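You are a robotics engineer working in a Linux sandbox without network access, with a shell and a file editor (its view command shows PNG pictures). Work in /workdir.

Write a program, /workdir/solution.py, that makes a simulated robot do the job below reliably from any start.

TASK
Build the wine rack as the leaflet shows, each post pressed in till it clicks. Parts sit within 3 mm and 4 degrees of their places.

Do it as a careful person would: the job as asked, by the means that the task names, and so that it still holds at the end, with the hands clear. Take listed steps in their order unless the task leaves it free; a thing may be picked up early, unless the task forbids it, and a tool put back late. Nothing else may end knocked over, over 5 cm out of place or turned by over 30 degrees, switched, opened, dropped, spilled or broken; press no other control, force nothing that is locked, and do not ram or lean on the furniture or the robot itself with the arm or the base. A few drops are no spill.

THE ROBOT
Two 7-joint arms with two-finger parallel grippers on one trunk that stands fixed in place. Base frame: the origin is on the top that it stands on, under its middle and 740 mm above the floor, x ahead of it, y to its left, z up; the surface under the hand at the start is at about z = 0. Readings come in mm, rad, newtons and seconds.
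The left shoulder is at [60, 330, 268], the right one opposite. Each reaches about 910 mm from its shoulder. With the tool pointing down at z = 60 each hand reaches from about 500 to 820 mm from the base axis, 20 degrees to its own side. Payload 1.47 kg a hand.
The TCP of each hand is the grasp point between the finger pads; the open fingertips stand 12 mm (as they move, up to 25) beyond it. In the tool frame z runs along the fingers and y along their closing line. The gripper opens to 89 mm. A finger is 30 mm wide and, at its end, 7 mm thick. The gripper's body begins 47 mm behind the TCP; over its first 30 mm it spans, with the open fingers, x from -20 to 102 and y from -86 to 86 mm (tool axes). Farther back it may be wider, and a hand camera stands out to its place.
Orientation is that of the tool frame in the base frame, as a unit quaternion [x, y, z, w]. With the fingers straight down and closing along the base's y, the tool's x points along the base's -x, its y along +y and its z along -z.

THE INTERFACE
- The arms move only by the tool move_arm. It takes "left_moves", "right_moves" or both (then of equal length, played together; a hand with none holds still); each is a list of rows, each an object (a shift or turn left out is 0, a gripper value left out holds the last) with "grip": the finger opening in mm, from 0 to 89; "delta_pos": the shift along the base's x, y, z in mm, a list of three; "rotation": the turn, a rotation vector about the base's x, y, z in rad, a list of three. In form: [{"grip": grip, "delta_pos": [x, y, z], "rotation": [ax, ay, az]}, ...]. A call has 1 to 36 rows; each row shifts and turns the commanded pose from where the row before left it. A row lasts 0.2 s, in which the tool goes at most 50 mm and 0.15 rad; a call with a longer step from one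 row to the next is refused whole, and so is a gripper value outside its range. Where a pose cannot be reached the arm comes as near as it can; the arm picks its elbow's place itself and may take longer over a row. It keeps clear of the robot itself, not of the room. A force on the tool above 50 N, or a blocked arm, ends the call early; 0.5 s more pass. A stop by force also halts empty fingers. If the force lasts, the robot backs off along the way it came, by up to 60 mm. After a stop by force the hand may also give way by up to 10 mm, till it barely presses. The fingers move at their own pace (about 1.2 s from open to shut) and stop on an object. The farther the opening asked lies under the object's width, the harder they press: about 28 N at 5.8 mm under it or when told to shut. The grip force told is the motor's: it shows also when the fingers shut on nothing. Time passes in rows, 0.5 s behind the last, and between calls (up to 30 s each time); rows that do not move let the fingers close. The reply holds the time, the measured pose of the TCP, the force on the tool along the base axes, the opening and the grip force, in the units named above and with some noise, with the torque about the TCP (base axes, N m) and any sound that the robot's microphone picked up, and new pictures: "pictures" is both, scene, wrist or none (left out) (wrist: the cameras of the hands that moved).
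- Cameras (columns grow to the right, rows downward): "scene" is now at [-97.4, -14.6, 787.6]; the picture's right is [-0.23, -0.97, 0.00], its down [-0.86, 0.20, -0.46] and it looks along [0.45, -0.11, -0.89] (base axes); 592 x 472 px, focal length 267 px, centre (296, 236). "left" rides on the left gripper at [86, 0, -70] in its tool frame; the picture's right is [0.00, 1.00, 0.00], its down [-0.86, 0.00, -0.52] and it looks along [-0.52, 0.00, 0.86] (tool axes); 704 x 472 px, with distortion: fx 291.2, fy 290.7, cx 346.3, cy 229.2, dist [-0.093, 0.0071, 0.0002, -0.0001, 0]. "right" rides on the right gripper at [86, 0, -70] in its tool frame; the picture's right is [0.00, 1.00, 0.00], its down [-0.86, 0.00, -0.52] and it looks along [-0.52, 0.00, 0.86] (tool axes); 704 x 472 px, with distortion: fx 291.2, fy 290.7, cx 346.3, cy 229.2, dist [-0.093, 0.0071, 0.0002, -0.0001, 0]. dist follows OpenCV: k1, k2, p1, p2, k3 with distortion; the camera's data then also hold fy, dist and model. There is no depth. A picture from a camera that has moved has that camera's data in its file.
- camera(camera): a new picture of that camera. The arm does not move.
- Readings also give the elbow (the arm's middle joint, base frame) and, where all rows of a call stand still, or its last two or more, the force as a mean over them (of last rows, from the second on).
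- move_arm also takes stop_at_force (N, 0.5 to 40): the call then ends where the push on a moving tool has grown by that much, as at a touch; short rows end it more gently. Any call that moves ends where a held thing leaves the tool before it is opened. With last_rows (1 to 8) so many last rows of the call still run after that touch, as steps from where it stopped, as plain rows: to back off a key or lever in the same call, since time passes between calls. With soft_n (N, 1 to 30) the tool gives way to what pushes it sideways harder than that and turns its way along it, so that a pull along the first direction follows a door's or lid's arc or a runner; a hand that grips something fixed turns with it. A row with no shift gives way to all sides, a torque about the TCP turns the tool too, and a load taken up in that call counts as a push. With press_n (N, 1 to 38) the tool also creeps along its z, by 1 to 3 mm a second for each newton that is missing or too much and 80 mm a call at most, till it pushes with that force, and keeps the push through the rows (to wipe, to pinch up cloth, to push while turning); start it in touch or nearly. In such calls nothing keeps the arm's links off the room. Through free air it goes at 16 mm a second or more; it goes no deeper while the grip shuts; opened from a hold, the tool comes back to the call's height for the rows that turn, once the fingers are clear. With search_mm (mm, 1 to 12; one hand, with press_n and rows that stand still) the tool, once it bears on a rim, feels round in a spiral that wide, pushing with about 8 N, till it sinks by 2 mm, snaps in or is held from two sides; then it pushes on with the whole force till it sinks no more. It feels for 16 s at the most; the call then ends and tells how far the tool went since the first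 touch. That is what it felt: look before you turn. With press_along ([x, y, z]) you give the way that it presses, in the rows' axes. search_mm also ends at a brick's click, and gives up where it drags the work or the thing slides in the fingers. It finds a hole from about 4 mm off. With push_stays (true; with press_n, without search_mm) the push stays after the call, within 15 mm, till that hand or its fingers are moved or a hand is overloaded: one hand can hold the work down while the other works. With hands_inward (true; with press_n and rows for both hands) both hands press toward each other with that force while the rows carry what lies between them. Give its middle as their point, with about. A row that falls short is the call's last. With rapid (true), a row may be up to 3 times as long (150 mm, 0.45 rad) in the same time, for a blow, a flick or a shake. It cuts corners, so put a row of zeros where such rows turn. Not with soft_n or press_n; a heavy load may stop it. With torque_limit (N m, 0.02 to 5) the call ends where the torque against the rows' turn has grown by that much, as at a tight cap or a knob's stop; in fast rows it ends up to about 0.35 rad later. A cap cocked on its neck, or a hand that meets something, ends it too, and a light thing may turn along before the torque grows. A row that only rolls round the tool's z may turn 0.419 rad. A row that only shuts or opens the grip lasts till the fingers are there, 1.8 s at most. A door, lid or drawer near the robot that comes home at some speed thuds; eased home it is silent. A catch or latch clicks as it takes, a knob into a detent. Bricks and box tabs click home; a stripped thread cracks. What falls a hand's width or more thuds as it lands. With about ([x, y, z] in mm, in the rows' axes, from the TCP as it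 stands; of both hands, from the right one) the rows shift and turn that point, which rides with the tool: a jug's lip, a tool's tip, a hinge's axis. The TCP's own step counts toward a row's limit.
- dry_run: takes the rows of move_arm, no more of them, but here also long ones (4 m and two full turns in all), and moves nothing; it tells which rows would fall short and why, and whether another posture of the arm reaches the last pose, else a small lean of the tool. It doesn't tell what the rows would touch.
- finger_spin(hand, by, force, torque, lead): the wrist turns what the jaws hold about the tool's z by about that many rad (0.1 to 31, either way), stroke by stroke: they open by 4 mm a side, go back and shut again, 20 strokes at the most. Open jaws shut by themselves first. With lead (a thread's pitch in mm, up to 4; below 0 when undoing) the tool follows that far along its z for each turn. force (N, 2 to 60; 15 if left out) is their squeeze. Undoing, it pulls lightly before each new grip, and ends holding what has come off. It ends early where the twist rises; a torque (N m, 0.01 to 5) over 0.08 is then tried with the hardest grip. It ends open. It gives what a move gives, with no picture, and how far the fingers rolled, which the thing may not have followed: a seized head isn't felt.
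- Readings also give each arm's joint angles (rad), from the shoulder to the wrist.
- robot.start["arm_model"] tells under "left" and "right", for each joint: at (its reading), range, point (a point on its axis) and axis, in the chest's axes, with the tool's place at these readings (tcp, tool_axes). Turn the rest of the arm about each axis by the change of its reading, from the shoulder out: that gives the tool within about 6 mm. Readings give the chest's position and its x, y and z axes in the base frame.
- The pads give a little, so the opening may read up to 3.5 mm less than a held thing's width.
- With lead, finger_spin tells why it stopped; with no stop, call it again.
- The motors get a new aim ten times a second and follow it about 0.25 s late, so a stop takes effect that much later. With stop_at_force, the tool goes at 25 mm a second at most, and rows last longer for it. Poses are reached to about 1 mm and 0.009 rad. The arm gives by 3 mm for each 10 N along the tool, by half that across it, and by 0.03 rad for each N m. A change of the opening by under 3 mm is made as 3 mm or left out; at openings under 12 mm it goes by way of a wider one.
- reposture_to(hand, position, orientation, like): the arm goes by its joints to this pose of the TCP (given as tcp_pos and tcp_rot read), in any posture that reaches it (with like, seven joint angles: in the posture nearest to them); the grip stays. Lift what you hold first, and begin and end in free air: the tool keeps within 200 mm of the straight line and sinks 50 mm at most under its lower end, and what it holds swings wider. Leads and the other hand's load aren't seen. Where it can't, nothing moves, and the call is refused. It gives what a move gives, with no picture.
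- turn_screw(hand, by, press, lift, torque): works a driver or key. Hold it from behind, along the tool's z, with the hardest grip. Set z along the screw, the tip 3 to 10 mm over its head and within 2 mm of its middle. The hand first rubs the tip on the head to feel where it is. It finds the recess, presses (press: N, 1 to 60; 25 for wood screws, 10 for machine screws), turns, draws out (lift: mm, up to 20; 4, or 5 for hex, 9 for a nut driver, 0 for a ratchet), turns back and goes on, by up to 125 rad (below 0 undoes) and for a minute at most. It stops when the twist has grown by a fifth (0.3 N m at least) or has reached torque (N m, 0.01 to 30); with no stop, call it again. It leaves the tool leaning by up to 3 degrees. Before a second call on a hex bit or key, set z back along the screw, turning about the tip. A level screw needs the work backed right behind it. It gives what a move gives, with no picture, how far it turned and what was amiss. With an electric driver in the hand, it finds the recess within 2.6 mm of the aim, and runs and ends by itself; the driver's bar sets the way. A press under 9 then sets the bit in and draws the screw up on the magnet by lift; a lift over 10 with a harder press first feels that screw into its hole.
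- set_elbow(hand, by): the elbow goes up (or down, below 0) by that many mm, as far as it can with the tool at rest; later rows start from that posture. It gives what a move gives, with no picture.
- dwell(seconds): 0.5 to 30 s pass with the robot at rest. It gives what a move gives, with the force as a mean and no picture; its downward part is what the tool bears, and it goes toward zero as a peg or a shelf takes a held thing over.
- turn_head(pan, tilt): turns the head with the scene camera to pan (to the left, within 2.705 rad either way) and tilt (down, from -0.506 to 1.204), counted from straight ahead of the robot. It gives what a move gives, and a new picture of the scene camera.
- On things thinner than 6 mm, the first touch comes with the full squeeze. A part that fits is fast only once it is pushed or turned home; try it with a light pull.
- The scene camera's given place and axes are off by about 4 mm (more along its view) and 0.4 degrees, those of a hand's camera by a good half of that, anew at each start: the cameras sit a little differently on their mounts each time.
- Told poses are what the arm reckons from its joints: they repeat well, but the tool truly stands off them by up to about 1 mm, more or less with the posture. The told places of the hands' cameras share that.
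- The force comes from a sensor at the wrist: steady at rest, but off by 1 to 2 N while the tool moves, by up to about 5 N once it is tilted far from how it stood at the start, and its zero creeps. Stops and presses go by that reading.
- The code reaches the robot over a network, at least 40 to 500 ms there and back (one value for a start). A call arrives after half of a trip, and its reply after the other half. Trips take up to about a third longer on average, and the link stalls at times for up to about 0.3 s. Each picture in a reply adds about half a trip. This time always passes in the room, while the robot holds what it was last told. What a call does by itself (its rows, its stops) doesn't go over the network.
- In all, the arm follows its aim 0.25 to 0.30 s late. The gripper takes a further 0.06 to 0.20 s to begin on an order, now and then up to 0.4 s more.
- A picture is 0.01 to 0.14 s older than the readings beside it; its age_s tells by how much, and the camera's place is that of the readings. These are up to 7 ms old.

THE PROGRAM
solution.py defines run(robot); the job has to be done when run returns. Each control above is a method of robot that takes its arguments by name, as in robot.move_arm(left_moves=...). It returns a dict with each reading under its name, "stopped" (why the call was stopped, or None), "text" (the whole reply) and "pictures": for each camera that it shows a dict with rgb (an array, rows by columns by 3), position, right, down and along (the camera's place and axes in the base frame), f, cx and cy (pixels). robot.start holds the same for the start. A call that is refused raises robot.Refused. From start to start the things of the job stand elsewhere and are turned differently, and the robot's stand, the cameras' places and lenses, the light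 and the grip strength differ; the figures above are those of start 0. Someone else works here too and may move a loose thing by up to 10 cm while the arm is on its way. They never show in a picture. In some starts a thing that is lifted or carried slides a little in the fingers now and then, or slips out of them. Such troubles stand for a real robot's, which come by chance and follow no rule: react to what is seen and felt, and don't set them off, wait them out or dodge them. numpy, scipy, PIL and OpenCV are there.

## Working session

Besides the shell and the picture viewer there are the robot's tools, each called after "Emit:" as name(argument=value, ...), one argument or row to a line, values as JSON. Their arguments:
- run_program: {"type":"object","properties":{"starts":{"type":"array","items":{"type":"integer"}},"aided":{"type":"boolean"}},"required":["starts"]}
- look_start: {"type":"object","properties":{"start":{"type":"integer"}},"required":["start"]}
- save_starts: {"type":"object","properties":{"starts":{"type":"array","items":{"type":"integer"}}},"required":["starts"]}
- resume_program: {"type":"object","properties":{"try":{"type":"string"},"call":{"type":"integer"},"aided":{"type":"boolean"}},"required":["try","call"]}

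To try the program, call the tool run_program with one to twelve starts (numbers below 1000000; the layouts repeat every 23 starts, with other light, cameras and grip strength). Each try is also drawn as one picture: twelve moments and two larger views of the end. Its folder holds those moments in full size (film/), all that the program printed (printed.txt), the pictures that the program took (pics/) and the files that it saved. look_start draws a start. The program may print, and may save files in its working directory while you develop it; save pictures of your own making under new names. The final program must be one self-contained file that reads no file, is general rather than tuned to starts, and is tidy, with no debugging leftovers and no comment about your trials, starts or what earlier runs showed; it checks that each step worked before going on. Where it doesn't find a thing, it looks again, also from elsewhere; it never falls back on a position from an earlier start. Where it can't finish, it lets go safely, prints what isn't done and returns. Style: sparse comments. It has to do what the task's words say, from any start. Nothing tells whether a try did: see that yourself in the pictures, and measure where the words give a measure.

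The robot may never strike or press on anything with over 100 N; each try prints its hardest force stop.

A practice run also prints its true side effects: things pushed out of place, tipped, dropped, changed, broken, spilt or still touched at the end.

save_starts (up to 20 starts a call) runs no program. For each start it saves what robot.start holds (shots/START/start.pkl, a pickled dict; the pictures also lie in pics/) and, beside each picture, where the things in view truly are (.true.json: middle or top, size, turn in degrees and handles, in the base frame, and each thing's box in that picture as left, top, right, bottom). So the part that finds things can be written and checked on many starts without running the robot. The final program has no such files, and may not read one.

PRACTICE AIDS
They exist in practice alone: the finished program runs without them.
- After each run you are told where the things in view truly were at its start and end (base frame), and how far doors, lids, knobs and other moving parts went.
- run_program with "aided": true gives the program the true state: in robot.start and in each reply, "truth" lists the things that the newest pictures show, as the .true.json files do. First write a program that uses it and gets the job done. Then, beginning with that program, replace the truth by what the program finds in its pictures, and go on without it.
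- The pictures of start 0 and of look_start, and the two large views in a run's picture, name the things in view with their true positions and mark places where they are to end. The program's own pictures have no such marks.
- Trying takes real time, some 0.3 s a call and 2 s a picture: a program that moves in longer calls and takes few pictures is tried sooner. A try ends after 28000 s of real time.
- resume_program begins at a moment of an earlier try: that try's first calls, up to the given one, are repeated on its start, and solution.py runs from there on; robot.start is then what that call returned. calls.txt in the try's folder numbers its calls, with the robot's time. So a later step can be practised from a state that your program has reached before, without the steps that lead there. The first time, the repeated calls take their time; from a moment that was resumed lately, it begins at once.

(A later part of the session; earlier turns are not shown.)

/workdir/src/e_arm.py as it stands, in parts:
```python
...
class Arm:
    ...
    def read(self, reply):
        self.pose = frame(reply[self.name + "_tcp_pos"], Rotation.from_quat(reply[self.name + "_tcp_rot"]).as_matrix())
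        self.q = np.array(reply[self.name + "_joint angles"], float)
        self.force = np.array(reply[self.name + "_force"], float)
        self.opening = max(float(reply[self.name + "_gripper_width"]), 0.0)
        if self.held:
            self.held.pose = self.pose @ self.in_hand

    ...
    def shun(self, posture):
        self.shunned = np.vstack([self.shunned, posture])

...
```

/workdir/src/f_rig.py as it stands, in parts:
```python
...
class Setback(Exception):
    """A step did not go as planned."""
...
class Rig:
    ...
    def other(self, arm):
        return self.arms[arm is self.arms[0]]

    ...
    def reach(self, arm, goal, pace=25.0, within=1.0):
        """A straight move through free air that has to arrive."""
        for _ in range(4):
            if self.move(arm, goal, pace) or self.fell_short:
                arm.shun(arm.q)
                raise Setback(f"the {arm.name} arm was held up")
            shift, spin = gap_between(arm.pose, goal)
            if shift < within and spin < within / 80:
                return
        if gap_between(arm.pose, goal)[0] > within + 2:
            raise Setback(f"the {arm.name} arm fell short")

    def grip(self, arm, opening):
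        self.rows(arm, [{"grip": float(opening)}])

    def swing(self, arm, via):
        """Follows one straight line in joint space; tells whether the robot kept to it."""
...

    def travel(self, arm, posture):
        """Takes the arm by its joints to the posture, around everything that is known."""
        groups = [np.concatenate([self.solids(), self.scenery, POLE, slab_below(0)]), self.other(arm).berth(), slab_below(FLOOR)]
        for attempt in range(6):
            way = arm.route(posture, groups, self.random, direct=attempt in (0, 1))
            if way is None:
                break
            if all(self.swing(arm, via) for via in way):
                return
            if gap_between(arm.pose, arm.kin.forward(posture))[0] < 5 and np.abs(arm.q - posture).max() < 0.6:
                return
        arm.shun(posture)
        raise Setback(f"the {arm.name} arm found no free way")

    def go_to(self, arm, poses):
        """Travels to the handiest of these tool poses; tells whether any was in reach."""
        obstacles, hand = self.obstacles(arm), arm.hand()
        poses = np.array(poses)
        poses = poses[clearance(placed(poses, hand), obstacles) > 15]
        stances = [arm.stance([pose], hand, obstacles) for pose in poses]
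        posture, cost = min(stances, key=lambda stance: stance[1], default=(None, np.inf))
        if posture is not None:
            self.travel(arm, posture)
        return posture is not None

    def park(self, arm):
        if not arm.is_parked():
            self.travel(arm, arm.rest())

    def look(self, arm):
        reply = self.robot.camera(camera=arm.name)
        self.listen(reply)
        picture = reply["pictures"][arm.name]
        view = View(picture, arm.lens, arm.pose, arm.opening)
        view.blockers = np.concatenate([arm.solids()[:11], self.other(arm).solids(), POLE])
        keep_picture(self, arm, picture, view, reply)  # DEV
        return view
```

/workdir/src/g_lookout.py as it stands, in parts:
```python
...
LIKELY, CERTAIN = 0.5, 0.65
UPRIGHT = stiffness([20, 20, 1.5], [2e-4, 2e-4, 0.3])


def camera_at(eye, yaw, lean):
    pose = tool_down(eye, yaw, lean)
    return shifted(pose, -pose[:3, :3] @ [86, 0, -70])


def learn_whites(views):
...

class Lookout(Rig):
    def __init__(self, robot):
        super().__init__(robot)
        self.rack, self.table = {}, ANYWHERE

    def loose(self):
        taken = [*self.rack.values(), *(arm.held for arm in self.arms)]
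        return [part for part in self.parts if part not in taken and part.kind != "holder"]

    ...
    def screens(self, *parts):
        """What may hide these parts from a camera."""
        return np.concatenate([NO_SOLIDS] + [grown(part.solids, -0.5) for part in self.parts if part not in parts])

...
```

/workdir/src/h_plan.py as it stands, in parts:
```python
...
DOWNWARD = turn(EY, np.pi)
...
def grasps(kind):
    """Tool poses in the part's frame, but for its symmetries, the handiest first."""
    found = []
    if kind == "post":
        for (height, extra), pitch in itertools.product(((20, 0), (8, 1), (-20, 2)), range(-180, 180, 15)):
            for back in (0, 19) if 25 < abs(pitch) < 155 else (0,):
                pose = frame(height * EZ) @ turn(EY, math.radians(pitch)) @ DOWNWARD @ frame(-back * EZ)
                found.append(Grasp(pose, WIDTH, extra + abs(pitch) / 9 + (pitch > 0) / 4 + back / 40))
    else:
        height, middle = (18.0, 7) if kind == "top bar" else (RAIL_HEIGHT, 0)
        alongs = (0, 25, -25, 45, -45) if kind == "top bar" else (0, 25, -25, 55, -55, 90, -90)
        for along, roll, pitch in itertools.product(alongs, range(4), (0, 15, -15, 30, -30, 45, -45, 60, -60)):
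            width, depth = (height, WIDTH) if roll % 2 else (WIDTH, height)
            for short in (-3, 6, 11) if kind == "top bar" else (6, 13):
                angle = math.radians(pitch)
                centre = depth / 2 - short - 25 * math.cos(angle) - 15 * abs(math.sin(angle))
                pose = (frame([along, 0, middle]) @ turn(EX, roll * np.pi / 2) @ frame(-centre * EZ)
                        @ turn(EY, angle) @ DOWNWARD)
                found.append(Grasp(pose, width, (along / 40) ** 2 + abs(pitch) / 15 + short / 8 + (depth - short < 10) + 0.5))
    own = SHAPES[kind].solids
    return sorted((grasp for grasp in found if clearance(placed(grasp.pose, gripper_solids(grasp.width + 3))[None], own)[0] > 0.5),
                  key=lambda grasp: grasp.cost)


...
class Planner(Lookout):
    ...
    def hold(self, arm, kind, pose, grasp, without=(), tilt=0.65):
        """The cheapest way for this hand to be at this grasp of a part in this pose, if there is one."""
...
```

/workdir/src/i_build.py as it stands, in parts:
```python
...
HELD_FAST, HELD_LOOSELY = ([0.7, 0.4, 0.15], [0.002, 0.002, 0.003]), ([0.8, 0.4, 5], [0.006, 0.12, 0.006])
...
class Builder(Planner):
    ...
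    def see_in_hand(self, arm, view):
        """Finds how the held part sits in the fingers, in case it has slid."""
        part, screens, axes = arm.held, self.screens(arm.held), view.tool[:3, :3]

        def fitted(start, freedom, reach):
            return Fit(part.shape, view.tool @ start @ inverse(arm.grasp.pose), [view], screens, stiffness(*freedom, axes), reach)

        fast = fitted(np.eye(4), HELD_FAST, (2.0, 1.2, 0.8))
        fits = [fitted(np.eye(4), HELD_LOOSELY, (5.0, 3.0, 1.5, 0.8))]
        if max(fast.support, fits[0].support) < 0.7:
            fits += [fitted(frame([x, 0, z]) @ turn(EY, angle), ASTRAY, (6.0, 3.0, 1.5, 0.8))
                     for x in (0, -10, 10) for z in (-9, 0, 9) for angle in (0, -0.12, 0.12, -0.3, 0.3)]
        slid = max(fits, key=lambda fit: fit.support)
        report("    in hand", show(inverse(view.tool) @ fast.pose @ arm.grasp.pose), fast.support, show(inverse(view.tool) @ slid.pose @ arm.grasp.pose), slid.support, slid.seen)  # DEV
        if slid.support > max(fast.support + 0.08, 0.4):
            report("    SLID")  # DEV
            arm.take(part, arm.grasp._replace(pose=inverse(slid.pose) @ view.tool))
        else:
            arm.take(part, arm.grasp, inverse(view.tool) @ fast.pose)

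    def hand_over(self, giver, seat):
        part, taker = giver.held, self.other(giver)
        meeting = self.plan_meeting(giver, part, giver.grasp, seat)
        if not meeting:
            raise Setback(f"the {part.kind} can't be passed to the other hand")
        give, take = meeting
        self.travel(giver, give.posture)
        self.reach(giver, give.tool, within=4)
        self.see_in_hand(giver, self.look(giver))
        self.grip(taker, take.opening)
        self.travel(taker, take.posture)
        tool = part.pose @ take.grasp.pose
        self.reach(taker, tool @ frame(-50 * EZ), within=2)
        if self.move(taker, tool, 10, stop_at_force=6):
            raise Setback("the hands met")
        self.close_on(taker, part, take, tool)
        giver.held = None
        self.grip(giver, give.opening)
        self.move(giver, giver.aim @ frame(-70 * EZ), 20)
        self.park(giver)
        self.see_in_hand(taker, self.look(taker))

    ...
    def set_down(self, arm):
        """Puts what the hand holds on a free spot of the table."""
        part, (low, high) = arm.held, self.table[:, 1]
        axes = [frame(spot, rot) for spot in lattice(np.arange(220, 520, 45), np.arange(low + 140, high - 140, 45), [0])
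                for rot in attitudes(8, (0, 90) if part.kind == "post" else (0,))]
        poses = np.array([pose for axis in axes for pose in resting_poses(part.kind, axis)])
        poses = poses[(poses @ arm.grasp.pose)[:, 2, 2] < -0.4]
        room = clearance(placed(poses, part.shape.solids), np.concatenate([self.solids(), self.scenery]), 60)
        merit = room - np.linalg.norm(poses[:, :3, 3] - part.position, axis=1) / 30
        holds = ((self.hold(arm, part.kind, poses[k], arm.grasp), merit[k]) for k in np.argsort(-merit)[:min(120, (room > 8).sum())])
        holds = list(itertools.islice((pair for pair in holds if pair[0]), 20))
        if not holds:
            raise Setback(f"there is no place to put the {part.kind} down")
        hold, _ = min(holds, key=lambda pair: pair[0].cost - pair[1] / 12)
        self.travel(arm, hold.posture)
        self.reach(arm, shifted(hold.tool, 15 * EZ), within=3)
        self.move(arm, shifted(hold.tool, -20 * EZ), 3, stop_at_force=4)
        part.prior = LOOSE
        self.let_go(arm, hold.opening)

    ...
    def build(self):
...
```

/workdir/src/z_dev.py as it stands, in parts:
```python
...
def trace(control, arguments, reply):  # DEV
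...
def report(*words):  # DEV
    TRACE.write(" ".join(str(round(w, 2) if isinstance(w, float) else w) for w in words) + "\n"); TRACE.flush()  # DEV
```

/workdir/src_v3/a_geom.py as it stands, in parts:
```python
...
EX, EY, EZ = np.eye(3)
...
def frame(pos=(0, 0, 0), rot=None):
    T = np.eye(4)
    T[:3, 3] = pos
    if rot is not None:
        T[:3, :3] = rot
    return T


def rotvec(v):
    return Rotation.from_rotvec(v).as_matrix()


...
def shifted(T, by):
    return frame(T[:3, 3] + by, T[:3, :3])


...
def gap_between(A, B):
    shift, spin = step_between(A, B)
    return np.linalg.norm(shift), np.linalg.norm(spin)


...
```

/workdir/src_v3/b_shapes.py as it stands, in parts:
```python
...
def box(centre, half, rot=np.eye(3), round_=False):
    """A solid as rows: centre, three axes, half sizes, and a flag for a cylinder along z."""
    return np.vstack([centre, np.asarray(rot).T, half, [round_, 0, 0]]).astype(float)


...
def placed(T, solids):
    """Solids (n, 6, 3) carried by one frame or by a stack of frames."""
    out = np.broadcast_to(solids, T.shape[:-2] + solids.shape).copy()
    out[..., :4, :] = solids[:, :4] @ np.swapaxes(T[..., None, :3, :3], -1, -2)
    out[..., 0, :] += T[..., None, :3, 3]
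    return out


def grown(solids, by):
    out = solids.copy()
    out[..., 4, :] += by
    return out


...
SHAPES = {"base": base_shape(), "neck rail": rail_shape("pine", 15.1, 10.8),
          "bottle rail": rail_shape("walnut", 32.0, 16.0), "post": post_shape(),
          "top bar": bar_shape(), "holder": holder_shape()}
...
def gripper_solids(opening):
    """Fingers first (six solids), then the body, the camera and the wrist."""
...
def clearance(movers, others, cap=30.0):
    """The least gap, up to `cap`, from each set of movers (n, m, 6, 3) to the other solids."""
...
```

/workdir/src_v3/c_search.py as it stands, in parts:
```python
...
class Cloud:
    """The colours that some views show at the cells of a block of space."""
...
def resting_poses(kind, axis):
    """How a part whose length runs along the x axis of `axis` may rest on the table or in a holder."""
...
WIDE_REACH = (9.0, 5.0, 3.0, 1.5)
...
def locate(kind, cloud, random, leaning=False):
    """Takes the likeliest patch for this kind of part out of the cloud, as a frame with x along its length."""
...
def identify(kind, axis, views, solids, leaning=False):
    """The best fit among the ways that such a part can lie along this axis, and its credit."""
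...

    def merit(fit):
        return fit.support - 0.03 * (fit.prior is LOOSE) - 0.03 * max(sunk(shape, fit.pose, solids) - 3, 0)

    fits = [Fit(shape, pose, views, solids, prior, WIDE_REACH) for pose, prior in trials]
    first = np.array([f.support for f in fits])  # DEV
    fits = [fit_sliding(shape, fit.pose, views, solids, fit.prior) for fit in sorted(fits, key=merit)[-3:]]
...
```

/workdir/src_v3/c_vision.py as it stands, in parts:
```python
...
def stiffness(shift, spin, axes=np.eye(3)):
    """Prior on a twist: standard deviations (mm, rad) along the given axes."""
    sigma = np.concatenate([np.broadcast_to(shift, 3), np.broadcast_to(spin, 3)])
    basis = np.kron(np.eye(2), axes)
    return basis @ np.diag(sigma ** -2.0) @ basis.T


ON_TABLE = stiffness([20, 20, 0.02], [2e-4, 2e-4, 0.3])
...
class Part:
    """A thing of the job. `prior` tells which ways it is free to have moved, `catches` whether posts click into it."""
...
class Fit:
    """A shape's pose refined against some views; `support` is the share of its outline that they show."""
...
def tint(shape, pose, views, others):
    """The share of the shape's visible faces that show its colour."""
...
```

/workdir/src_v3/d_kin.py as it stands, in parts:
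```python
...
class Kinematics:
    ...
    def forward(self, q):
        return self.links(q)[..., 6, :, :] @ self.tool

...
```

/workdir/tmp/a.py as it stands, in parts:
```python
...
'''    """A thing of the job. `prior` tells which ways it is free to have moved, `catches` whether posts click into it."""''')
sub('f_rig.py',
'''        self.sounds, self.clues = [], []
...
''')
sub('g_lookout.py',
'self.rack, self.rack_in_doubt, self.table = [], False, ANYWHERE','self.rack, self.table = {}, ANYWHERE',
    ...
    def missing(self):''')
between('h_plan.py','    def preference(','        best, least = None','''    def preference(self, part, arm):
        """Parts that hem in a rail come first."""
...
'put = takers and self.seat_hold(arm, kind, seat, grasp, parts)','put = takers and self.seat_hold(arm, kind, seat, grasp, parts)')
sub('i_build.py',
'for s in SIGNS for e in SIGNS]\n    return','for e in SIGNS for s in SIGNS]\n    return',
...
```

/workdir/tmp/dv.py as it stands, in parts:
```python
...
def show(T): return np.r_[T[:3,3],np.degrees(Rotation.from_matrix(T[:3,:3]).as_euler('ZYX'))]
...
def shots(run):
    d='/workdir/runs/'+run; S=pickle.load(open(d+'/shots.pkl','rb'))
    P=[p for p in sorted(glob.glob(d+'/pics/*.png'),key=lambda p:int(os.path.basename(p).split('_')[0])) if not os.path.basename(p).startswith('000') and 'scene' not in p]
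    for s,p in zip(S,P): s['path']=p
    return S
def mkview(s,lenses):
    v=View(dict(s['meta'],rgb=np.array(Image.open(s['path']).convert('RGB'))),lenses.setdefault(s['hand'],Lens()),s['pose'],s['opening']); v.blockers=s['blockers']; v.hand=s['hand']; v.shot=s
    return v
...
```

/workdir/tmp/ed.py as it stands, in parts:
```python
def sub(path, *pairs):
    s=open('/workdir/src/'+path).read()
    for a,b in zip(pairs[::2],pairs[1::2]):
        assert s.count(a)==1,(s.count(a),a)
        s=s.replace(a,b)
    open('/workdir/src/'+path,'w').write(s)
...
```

```bash
cd /workdir/tmp && cat dv.py | head -80; cat c5.py | head -50; cat ed.py
```

```text
import sys; sys.path.insert(0,'/workdir/src')
from c_search import *
import c_search
import pickle,json,time
from PIL import Image
np.set_printoptions(precision=2,suppress=True,linewidth=160)
def tcp(r,h): return frame(r[h+'_tcp_pos'],Rotation.from_quat(r[h+'_tcp_rot']).as_matrix())
def truth(s):
    th={}
    for c in ['scene','left','right']:
        for t in json.load(open(f'/workdir/shots/{s%23}/pics/000_{c}.true.json'))['things']: th[(t['name'],tuple(t['centre']))]=t
    parts=[]
    for t in th.values():
        k={'wine rack base':'base','rack post':'post'}.get(t['name'],t['name']); yaw=np.radians(t['yaw'])
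        R=rotvec(EZ*yaw)
        if k=='top bar': R=R@rotvec(EZ*np.pi/2)@rotvec(EX*np.radians(t['tilt']))
        p=Part(k,frame(t['centre'],R)); p.tilt=t['tilt']
        if k!='post': parts.append(p)
    ps=np.array([t['centre'] for t in th.values() if t['name']=='rack post']); x0=ps[:,0].min()
    for y,yaw in ((ps[:,1].max(),0),(ps[:,1].min(),np.pi)):
        parts.append(Part('holder',frame([x0+97.5,y,9],rotvec(EZ*yaw))))
        for i in range(4): parts.append(Part('post',frame([x0+65*i,y,51])))
    return parts
def besides(parts):
    return lambda p: np.concatenate([NO_SOLIDS]+[grown(o.solids,-.5) for o in parts if o is not p])
def draw(view,parts,k=2,rot=True,crop=None,others=None):
    im=cv2.resize(np.clip(view.image,0,255).astype(np.uint8),None,fx=k,fy=k,interpolation=cv2.INTER_CUBIC)
    for p in parts:
        m=Matches(view,p.shape,p.pose,besides(others or parts)(p),1.0)
        if not len(m.points): continue
        r=m.linearise(p.pose)[0]
        for u,e,w in zip(view.project(apply(p.pose,m.points)),r,m.weights):
            c=(0,255,0) if (abs(e)<.6 and w>.1) else (0,100,255) if (abs(e)<1.2 and w>.1) else (255,0,0)
            x,y=np.round((u+.5)*k-.5).astype(int); im[y:y+1+(k>2),x:x+1+(k>2)]=c
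            if k<=2: cv2.circle(im,(int(x),int(y)),1,c,-1)
    if rot: im=im[::-1,::-1]
    if crop: im=im[crop[1]*k:crop[3]*k,crop[0]*k:crop[2]*k]
    return np.ascontiguousarray(im)
def save(ims,cols=2,path='/workdir/tmp/m.png'):
    w=max(i.shape[1] for i in ims);h=max(i.shape[0] for i in ims)
    M=np.zeros((h*((len(ims)+cols-1)//cols),w*min(cols,len(ims)),3),np.uint8)
    for k,i in enumerate(ims): M[(k//cols)*h:(k//cols)*h+i.shape[0],(k%cols)*w:(k%cols)*w+i.shape[1]]=i
    Image.fromarray(M).save(path)
def show(T): return np.r_[T[:3,3],np.degrees(Rotation.from_matrix(T[:3,:3]).as_euler('ZYX'))]
import glob,os
def shots(run):
    d='/workdir/runs/'+run; S=pickle.load(open(d+'/shots.pkl','rb'))
    P=[p for p in sorted(glob.glob(d+'/pics/*.png'),key=lambda p:int(os.path.basename(p).split('_')[0])) if not os.path.basename(p).startswith('000') and 'scene' not in p]
    for s,p in zip(S,P): s['path']=p
    return S
def mkview(s,lenses):
    v=View(dict(s['meta'],rgb=np.array(Image.open(s['path']).convert('RGB'))),lenses.setdefault(s['hand'],Lens()),s['pose'],s['opening']); v.blockers=s['blockers']; v.hand=s['hand']; v.shot=s
    return v
def views(run):
    L={}; return [mkview(s,L) for s in shots(run)]
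VERB=[True]
c_search.show=show; c_search.report=lambda *a:VERB[0] and print(*[round(x,2) if isinstance(x,float) else x for x in a])
from p1 import *
def check(run):
    s=int(run.split('start')[1]); B=Builder(Fake(s)); L={}; V=[mkview(x,L) for x in shots(run)[:12]]
    VERB[0]=len(sys.argv)==2; B.take_stock(V); T=truth(s); worst={}
    out=[]
    for p in B.parts:
        q=min([q for q in T if q.kind==p.kind],key=lambda q:np.linalg.norm(q.position-p.position)); e=p.position-q.position
        if p.kind=='top bar': out.append((e,show(p.pose)[3:],q.tilt,round(float(p.score),2)))
        elif p.kind!='holder': worst[p.kind]=max(worst.get(p.kind,0),round(float(np.linalg.norm(e)),1))
    print(run,B.missing(),worst,*out,flush=True)
for r in sys.argv[1:]: check(r)
def sub(path, *pairs):
    s=open('/workdir/src/'+path).read()
    for a,b in zip(pairs[::2],pairs[1::2]):
        assert s.count(a)==1,(s.count(a),a)
        s=s.replace(a,b)
    open('/workdir/src/'+path,'w').write(s)
def between(path,a,b,new):
    s=open('/workdir/src/'+path).read()
    assert s.count(a)==1,(s.count(a),a)
    i=s.index(a); j=s.index(b,i+1) if b else len(s)
    open('/workdir/src/'+path,'w').write(s[:i]+new+s[j:])
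```

```bash
cd /workdir/tmp && cat > r1.py <<'E'
from dv import *
from g_lookout import learn_whites
S=shots('023_start110'); L={}
V0=[mkview(s,L) for s in S[:12]]; learn_whites(V0)
V=[mkview(s,L) for s in S if s['n'] in (468,471,473,475)]
for v in V: v.lens.error=v.shot['error']
t=[t for t in V[0].shot['truth'] if t['name']=='bottle rail'][-1]; print(t)
P=[Part(k,p) for k,p,h in V[0].shot['parts']]; sol=np.concatenate([grown(p.solids,-.5) for p in P])
ax=frame(t['centre'],rotvec(EZ*np.radians(t['yaw'])))
for pose in resting_poses('bottle rail',ax):
    t0=time.time(); f=Fit(SHAPES['bottle rail'],pose,V,sol,ON_TABLE,WIDE_REACH); t1=time.time(); print(show(f.pose),f.support,f.seen,tint(SHAPES['bottle rail'],f.pose,V,sol),t1-t0,time.time()-t1)
E
python r1.py
```

```text
{'name': 'bottle rail', 'centre': [767.0, -111.0, 11.0], 'size': [250.0, 22.0, 36.0], 'yaw': 143.0, 'tilt': 90, 'foot_top_z': [0.0, 22.0]}
[ 762.34 -113.77   18.    142.61   -0.      0.  ] 0.37149833752541217 898.5 0.7552083333333334 0.05368685722351074 0.03361177444458008
[ 763.81 -111.8    18.    143.81    0.   -180.  ] 0.2555123172037508 752.0 0.7543103448275862 0.04826092720031738 0.0030846595764160156
[ 768.23 -110.04   11.    142.68   -0.    -90.  ] 0.4440166244271678 905.5 0.6767241379310345 0.053121328353881836 0.003123760223388672
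[ 768.16 -109.83   11.    142.67   -0.     90.  ] 0.6969411800904585 838.5 0.8471074380165289 0.050653934478759766 0.0027925968170166016
```

```bash
cd /workdir/tmp && cat > r2.py <<'E'
from p1 import *
eye=box([86,0,-70],[1,1,1])[None]
for kind in ('bottle rail','top bar','post'):
    rows={}
    for g in grasps(kind):
        s=show(g.pose@DOWNWARD); d=clearance(placed(g.pose,eye)[None],SHAPES[kind].solids,99)[0]
        if d<56: rows.setdefault((round(s[4]) if abs(s[5])<1 else 'side',),[]).append((round(s[0]),round(d),round(g.cost,1)))
    print(kind,len(grasps(kind)))
    for k,v in rows.items(): print('  ',k,v[:8])
E
python r2.py; grep -h "^  pick" ../runs/02[013]*/trace.txt | sed 's/.*grasp//' | awk '{gsub(/[][]/," "); printf "%d %d %d\n",$1,$5,$6}' | sort | uniq -c | sort -rn | head -30 | tr '\n' ';'
```

```text
bottle rail 399
   (-15,) [(0, 42, 2.2), (25, 42, 2.6), (-25, 42, 2.6), (0, 49, 3.1), (25, 49, 3.5), (-25, 49, 3.5), (55, 52, 4.1), (-55, 52, 4.1)]
   ('side',) [(0, 42, 2.2), (25, 42, 2.6), (-25, 42, 2.6), (0, 49, 3.1), (0, 29, 3.2), (0, 29, 3.2), (25, 49, 3.5), (-25, 49, 3.5)]
   (-30,) [(-25, 18, 3.6), (-25, 24, 4.5), (55, 29, 5.1), (-55, 41, 5.1), (55, 33, 6.0), (-55, 45, 6.0), (90, 16, 8.3), (90, 23, 9.2)]
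   (-45,) [(-55, 39, 6.1), (-55, 39, 7.0)]
top bar 439
   ('side',) [(0, 52, 1.1), (0, 48, 1.1), (0, 52, 1.1), (25, 48, 1.5), (25, 38, 1.5), (25, 48, 1.5), (0, 36, 2.1), (0, 39, 2.1)]
   (-15,) [(25, 52, 1.5), (45, 52, 2.4)]
   (-30,) [(0, 39, 2.1), (25, 26, 2.5), (0, 45, 3.2), (25, 34, 3.6), (45, 34, 4.5), (0, 49, 4.9), (25, 39, 5.3), (45, 39, 6.1)]
   (-45,) [(0, 29, 3.1), (-25, 54, 3.5), (0, 30, 4.2), (-25, 55, 4.6), (0, 31, 5.9), (-25, 55, 6.3)]
   (-60,) [(0, 28, 4.1), (-25, 51, 4.5), (0, 24, 5.2), (-25, 48, 5.6), (0, 23, 6.9), (-25, 48, 7.3)]
post 111
   (45,) [(0, 43, 7.2), (13, 56, 7.7)]
   (60,) [(0, 43, 8.9)]
   (75,) [(0, 52, 10.6)]
   ('side',) [(0, 51, 11.7), (0, 43, 13.3), (0, 55, 14.3), (0, 42, 15.0), (-13, 56, 15.5), (0, 54, 16.0)]
    336 0 0 0;     68 0 -15 0;     21 25 0 0;     21 -25 0 0;      6 -25 -30 0;      5 -25 0 180;      5 -25 -15 0;      4 0 -30 0;      3 25 0 180;      3 -55 -15 0;      3 -25 0 90;      2 25 0 90;      2 0 15 0;      2 -25 15 180;      2 -25 0 -90;      1 9 30 0;      1 25 0 -90;      1 25 -15 0;      1 0 30 0;      1 -9 -30 0;      1 -55 -30 0;      1 -45 -30 0;<sys>:0: UserWarning: Gimbal lock detected. Setting third angle to zero since it is not possible to uniquely determine all angles.
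```

```bash
cd /workdir && rm -rf src_v4 && cp -r src src_v4 && cd tmp && python - <<'E'
from ed import *
sub('h_plan.py','''    own = SHAPES[kind].solids
    return sorted((grasp for grasp in found if clearance(placed(grasp.pose, gripper_solids(grasp.width + 3))[None], own)[0] > 0.5),
                  key=lambda grasp: grasp.cost)
''','''    own, usable = SHAPES[kind].solids, []
    for grasp in found:
        before_camera = clearance(placed(grasp.pose, box(EYE, [1, 1, 1])[None])[None], own, 45)[0]
        if before_camera > 25 and clearance(placed(grasp.pose, gripper_solids(grasp.width + 3))[None], own)[0] > 0.5:
            usable.append(grasp._replace(cost=grasp.cost + (45 - before_camera) / 5))
    return sorted(usable, key=lambda grasp: grasp.cost)
''')
sub('g_lookout.py','''UPRIGHT = stiffness([20, 20, 1.5], [2e-4, 2e-4, 0.3])
''','''UPRIGHT = stiffness([20, 20, 1.5], [2e-4, 2e-4, 0.3])
EYE = np.array([86.0, 0, -70])
''','@ [86, 0, -70])','@ EYE)',
'''            for _ in range(4):
                axis = locate(kind, cloud, self.random, leaning=True)
                if axis is None:
                    break
                fit, score = identify(kind, axis, views, self.screens(), leaning=True)
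                if score > LIKELY and''','''            for axis, needed in guesses(kind, cloud, self.random):
                fit, score = identify(kind, axis, views, self.screens(), leaning=True)
                if score > needed and''',
'''class Lookout(Rig):''','''def guesses(kind, cloud, random):
    """Axes along which a stray part may lie, with the credit each needs: the likeliest patches, then beside them."""
    axes = []
    while len(axes) < 4 and (axis := locate(kind, cloud, random, leaning=True)) is not None:
        axes.append(axis)
        yield axis, LIKELY
    along = SHAPES[kind].half.max() / 3
    for offset, axis in itertools.product([(along, 0, 0), (-along, 0, 0), (0, 9, 0), (0, -9, 0)], axes[:3]):
        yield axis @ frame(offset), CERTAIN


class Lookout(Rig):''')
sub('f_rig.py','''    def travel(self, arm, posture):
        """Takes the arm by its joints to the posture, around everything that is known."""
''','''    def find_way(self, arm, posture):
        """Takes the arm by its joints to the posture, around everything that is known; tells whether it got there."""
''','''            if all(self.swing(arm, via) for via in way):
                return
            if gap_between(arm.pose, arm.kin.forward(posture))[0] < 5 and np.abs(arm.q - posture).max() < 0.6:
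                return
        arm.shun(posture)
        raise Setback(f"the {arm.name} arm found no free way")
''','''            if all(self.swing(arm, via) for via in way):
                return True
            if gap_between(arm.pose, arm.kin.forward(posture))[0] < 5 and np.abs(arm.q - posture).max() < 0.6:
                return True
        arm.shun(posture)
        return False

    def travel(self, arm, posture):
        if not self.find_way(arm, posture):
            raise Setback(f"the {arm.name} arm found no free way")
''','''        if posture is not None:
            self.travel(arm, posture)
        return posture is not None
''','''        return posture is not None and self.find_way(arm, posture)
''')
sub('i_build.py','''        fast = fitted(np.eye(4), HELD_FAST, (2.0, 1.2, 0.8))
''','''        def merit(fit):
            return fit.support * min(fit.seen / 35, 1)

        fast = fitted(np.eye(4), HELD_FAST, (2.0, 1.2, 0.8))
''','if max(fast.support, fits[0].support) < 0.7:','if max(merit(fast), merit(fits[0])) < 0.7:',
'slid = max(fits, key=lambda fit: fit.support)','slid = max(fits, key=merit)',
'if slid.support > max(fast.support + 0.08, 0.4):','if merit(slid) > max(merit(fast) + 0.08, 0.4):',
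'''        part, taker = giver.held, self.other(giver)
''','''        part, taker = giver.held, self.other(giver)
        self.park(taker)
''','''        part, (low, high) = arm.held, self.table[:, 1]
''','''        part, (low, high) = arm.held, self.table[:, 1]
        self.park(self.other(arm))
''')
E
cat >> r1.py <<'E'
from g_lookout import *
import g_lookout; g_lookout.report=c_search.report; g_lookout.show=show
table=np.array([[-150,-700],[770,700.]])
cloud=Cloud(V,[366,-390,5],[770,90,320],np.concatenate([p.solids for p in P]),table)
t0=time.time(); VERB[0]=False
for axis,need in guesses('bottle rail',cloud,np.random.default_rng(0)):
    fit,score=identify('bottle rail',axis,V,sol,leaning=True); print(show(axis),show(fit.pose),round(score,2),need,round(time.time()-t0))
E
python r1.py | tail -17; grep -h "in hand" ../runs/02[013]*/trace.txt | awk '{print int($NF/10)*10}' | sort -n | uniq -c | tr '\n' ';'
```

```text
[ 768.16 -109.83   11.    142.67   -0.     90.  ] 0.6969411800904585 838.5 0.8471074380165289 0.04135417938232422 0.0023632049560546875
[729.88 -88.87  14.86 -40.84  11.03   5.67] [ 746.02 -101.32   18.    -37.4    -0.     -0.  ] 0.31 0.5 1
[ 757.24 -118.94   34.86  -38.25   12.07    1.77] [ 761.56 -113.16   18.    -37.42   -0.      0.  ] 0.37 0.5 3
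[ 455.75 -121.61  273.64  170.52   22.49    0.59] [ 439.36 -116.74  267.08  169.31   22.93  137.24] 0.08 0.5 4
[ 436.04 -162.6    28.55   90.07   -1.61   -2.84] [ 436.84 -158.63   18.     90.2     0.   -180.  ] 0.29 0.5 5
[ 760.82 -115.61    6.88  -40.84   11.03    5.67] [ 768.14 -109.83   11.    -37.34    0.    -90.  ] 0.69 0.65 7
[ 789.24 -144.17   26.15  -38.25   12.07    1.77] [ 778.03 -133.78   18.    -37.06   -0.   -180.  ] 0.29 0.65 8
[ 417.78 -115.27  257.7   170.52   22.49    0.59] [ 429.41 -115.07  262.56  169.24   22.28  135.79] 0.08 0.65 8
[698.94 -62.12  22.83 -40.84  11.03   5.67] [694.08 -53.03  11.   -37.62  -0.   -90.  ] 0.42 0.65 10
[725.24 -93.72  43.57 -38.25  12.07   1.77] [ 736.71 -102.51   18.    -37.33    0.   -180.  ] 0.29 0.65 11
[ 493.72 -127.95  289.58  170.52   22.49    0.59] [ 486.65 -125.83  287.49  169.19   21.57  137.52] 0.08 0.65 11
[735.87 -82.2   15.73 -40.84  11.03   5.67] [753.83 -98.87  11.01 -37.33  -0.   -90.  ] 0.46 0.65 13
[ 762.85 -111.92   35.13  -38.25   12.07    1.77] [ 768.16 -109.83   11.01  -37.33    0.    -90.  ] 0.7 0.65 14
[ 454.24 -130.48  273.72  170.52   22.49    0.59] [ 446.3  -131.51  271.06  170.3    20.76 -167.82] 0.04 0.65 15
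[723.89 -95.53  13.98 -40.84  11.03   5.67] [ 747.57 -110.89   18.    -37.38   -0.   -180.  ] 0.33 0.65 16
[ 751.62 -125.97   34.59  -38.25   12.07    1.77] [ 754.91 -125.51   18.    -38.21    0.   -180.  ] 0.21 0.65 17
[ 457.27 -112.74  273.55  170.52   22.49    0.59] [ 447.76 -111.25  268.77  171.91   22.47  135.29] 0.08 0.65 18
      2 0;      1 20;      1 30;      3 40;     35 50;    219 60;    607 70;    419 80;     60 90;     22 100;     19 110;     43 120;     14 130;      9 140;      3 180;
```

```bash
cd /workdir && python - <<'E'
import glob,re,numpy as np
rows=[]
for d in sorted(glob.glob('runs/02[013]_*')):
    L=open(d+'/trace.txt').read().split('\n'); step=''
    for i,l in enumerate(L):
        if l.startswith('STEP'): step=l
        if 'in hand' in l:
            m=re.match(r'\s*in hand \[(.*?)\] ([\d.]+) \[(.*?)\] ([\d.]+) ([\d.]+)',l)
            a,b,n=float(m[2]),float(m[4]),float(m[5]); s=np.array(m[3].split(),float)
            rows.append((max(a,b*min(n/35,1)),d[5:],step,a,b,n,s))
v=np.array([r[0] for r in rows]); print(len(v),np.percentile(v,[0,.5,1,2,5,50]))
for r in sorted(rows,key=lambda r:r[0])[:8]: print(r)
print('big slides')
for r in rows:
    if abs(r[6][4])>5 or np.abs(r[6][:3]).max()>8: print(r[1:])
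E
```

```text
1457 [0.3    0.6828 0.7    0.72   0.75   0.83  ]
(0.3, '023_start110', 'STEP 14 bottle rail call 416', 0.3, 0.75, 2.0, array([ 0.19,  0.14, -9.05,  0.1 ,  6.76,  0.07]))
(0.33, '020_start58', 'STEP 8 bottle rail call 214', 0.33, 0.66, 3.0, array([ 1.042e+01,  1.000e-02, -8.100e-01,  1.000e-02,  1.765e+01,
        0.000e+00]))
(0.44985714285714284, '023_start110', 'STEP 14 bottle rail call 416', 0.07, 0.67, 23.5, array([-2.19, -0.13, -0.56, -0.19, 15.54, -0.05]))
(0.63, '023_start104', 'STEP 16 top bar call 546', 0.61, 0.63, 142.0, array([-0.88,  0.8 ,  0.37,  0.25,  1.36,  0.25]))
(0.67, '023_start110', 'STEP 14 bottle rail call 416', 0.64, 0.67, 87.0, array([ 0.08, -0.41, -0.75, -0.22,  0.12, -0.15]))
(0.68, '020_start58', 'STEP 8 bottle rail call 236', 0.68, 0.68, 100.0, array([-0.02, -0.02, -0.01,  0.  , -0.02,  0.03]))
(0.68, '023_start104', 'STEP 8 bottle rail call 225', 0.64, 0.68, 86.0, array([ 0.29,  0.74, -0.82,  0.07, -0.03,  0.27]))
(0.68, '023_start104', 'STEP 8 bottle rail call 225', 0.61, 0.68, 46.0, array([ -0.82,   0.13, -11.12,   0.03,   5.17,   0.13]))
big slides
('020_start58', 'STEP 8 bottle rail call 214', 0.33, 0.66, 3.0, array([ 1.042e+01,  1.000e-02, -8.100e-01,  1.000e-02,  1.765e+01,
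        0.000e+00]))
('020_start58', 'STEP 8 bottle rail call 214', 0.0, 0.81, 72.0, array([-11.33,  -0.18,   1.75,  -0.07, -10.71,  -0.49]))
('020_start58', 'STEP 8 bottle rail call 236', 0.14, 0.72, 100.0, array([ 2.34,  0.14,  0.16,  0.09, -7.27,  0.05]))
('020_start60', 'STEP 9 post call 261', 0.27, 0.87, 81.0, array([ 0.41,  0.53, 10.65, -0.  , -0.02,  0.56]))
('021_start83', 'STEP 2 bottle rail call 65', 0.36, 0.96, 115.5, array([ 0.3 ,  0.61, 15.72,  0.12, -0.08,  0.15]))
('021_start83', 'STEP 13 neck rail call 428', 0.17, 0.96, 99.0, array([ 0.61,  0.78, 18.72,  0.17,  0.16,  0.15]))
('023_start104', 'STEP 8 bottle rail call 225', 0.61, 0.68, 46.0, array([ -0.82,   0.13, -11.12,   0.03,   5.17,   0.13]))
('023_start110', 'STEP 14 bottle rail call 416', 0.3, 0.75, 2.0, array([ 0.19,  0.14, -9.05,  0.1 ,  6.76,  0.07]))
('023_start110', 'STEP 14 bottle rail call 416', 0.07, 0.67, 23.5, array([-2.19, -0.13, -0.56, -0.19, 15.54, -0.05]))
```

```bash
cd /workdir && cat x.sh b.sh; cat tmp/x_swap.py; cd tmp && python - <<'E'
from ed import *
sub('i_build.py','''        if merit(slid) > max(merit(fast) + 0.08, 0.4):
''','''        if max(merit(fast), merit(slid)) < 0.45:
            raise Setback(f"the {part.kind} can't be made out in the hand")
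        if merit(slid) > merit(fast) + 0.08:
''')
E
sh p1all.sh
```

```text
#!/bin/sh
cd /workdir && python tmp/build.py src/a_geom.py src/b_shapes.py src/c_vision.py src/c_search.py src/d_kin.py src/e_arm.py src/f_rig.py src/g_lookout.py src/h_plan.py src/z_dev.py src/i_build.py $1 && python -m py_compile solution.py
#!/bin/sh
cd /workdir && python tmp/build.py $1 src/a_geom.py src/b_shapes.py src/c_vision.py src/c_search.py src/d_kin.py src/e_arm.py src/f_rig.py src/g_lookout.py src/h_plan.py src/z_dev.py src/i_build.py && python -m py_compile solution.py && wc -l solution.py
from i_build import *  # DEV


class Swapper(Builder):
    def turn_of(self, part):
        base = super().turn_of(part)
        return base - 2 if part.kind in RAILS and base == 1 and part.catches is None and not self.grudges[part] else base


def run(robot):
    B = Swapper(robot)
    B.steps = B.steps[:7]
    B.build()
0(cpu 18, t 207, relay 1) ; 1(cpu 16, t 221, relay 1) ; 2(cpu 16, t 225, relay 1) ; 3(cpu 15, t 207, relay 1) ; 4(cpu 7, t 189, relay 0) ; 5(cpu 14, t 211, relay 1) ; 6(cpu 9, t 196, relay 0) ; 7(cpu 12, t 220, relay 0) ; 8(cpu 7, t 186, relay 0) ; 9(cpu 15, t 213, relay 1) ; 10(cpu 9, t 196, relay 0) ; 11(cpu 7, t 194, relay 0) ; 12(cpu 16, t 218, relay 1) ; 13(cpu 25, t 231, relay 2) ; 14(cpu 19, t 213, relay 1) ; 15(cpu 11, t 203, relay 0) ; 16(cpu 7, t 193, relay 0) ; 17(cpu 7, t 193, relay 0) ; 18(cpu 10, t 205, relay 0) ; 19(cpu 11, t 192, relay 0) ; 20(cpu 9, t 197, relay 0) ; 21(cpu 7, t 199, relay 0) ; 22(cpu 11, t 204, relay 0) ; 
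```

```bash
cd /workdir && cat > tmp/x_drop.py <<'E'
from i_build import *  # DEV


class Dropper(Builder):
    def __init__(self, robot):
        super().__init__(robot)
        self.dice = np.random.default_rng(int(abs(sum(robot.start["pictures"]["scene"]["position"])) * 1000))
        d = self.dice
        self.todo = {int(d.choice([1, 2, 3, 4, 5, 6, 7, 8])), int(d.choice([7, 8, 9, 10, 11, 12, 13, 14])), int(d.choice([13, 14, 15, 16]))}
        report("DROPS", self.todo)

    def put_in(self, hold, number):
        if number in self.todo:
            self.todo.remove(number)
            arm = hold.arm
            self.travel(arm, hold.posture)
            goal = shifted(arm.pose, np.r_[self.dice.uniform(-50, 50, 2), 0])
            if self.go_to(arm, [goal]) or True:
                report("DROP", number, arm.held.kind, show(inverse(self.rack[0].pose) @ arm.held.pose))
                self.grip(arm, 50)
                self.grip(arm, 0)
        super().put_in(hold, number)


def run(robot):
    Dropper(robot).build()
E
./x.sh tmp/x_drop.py
```

```text
(no output)
```

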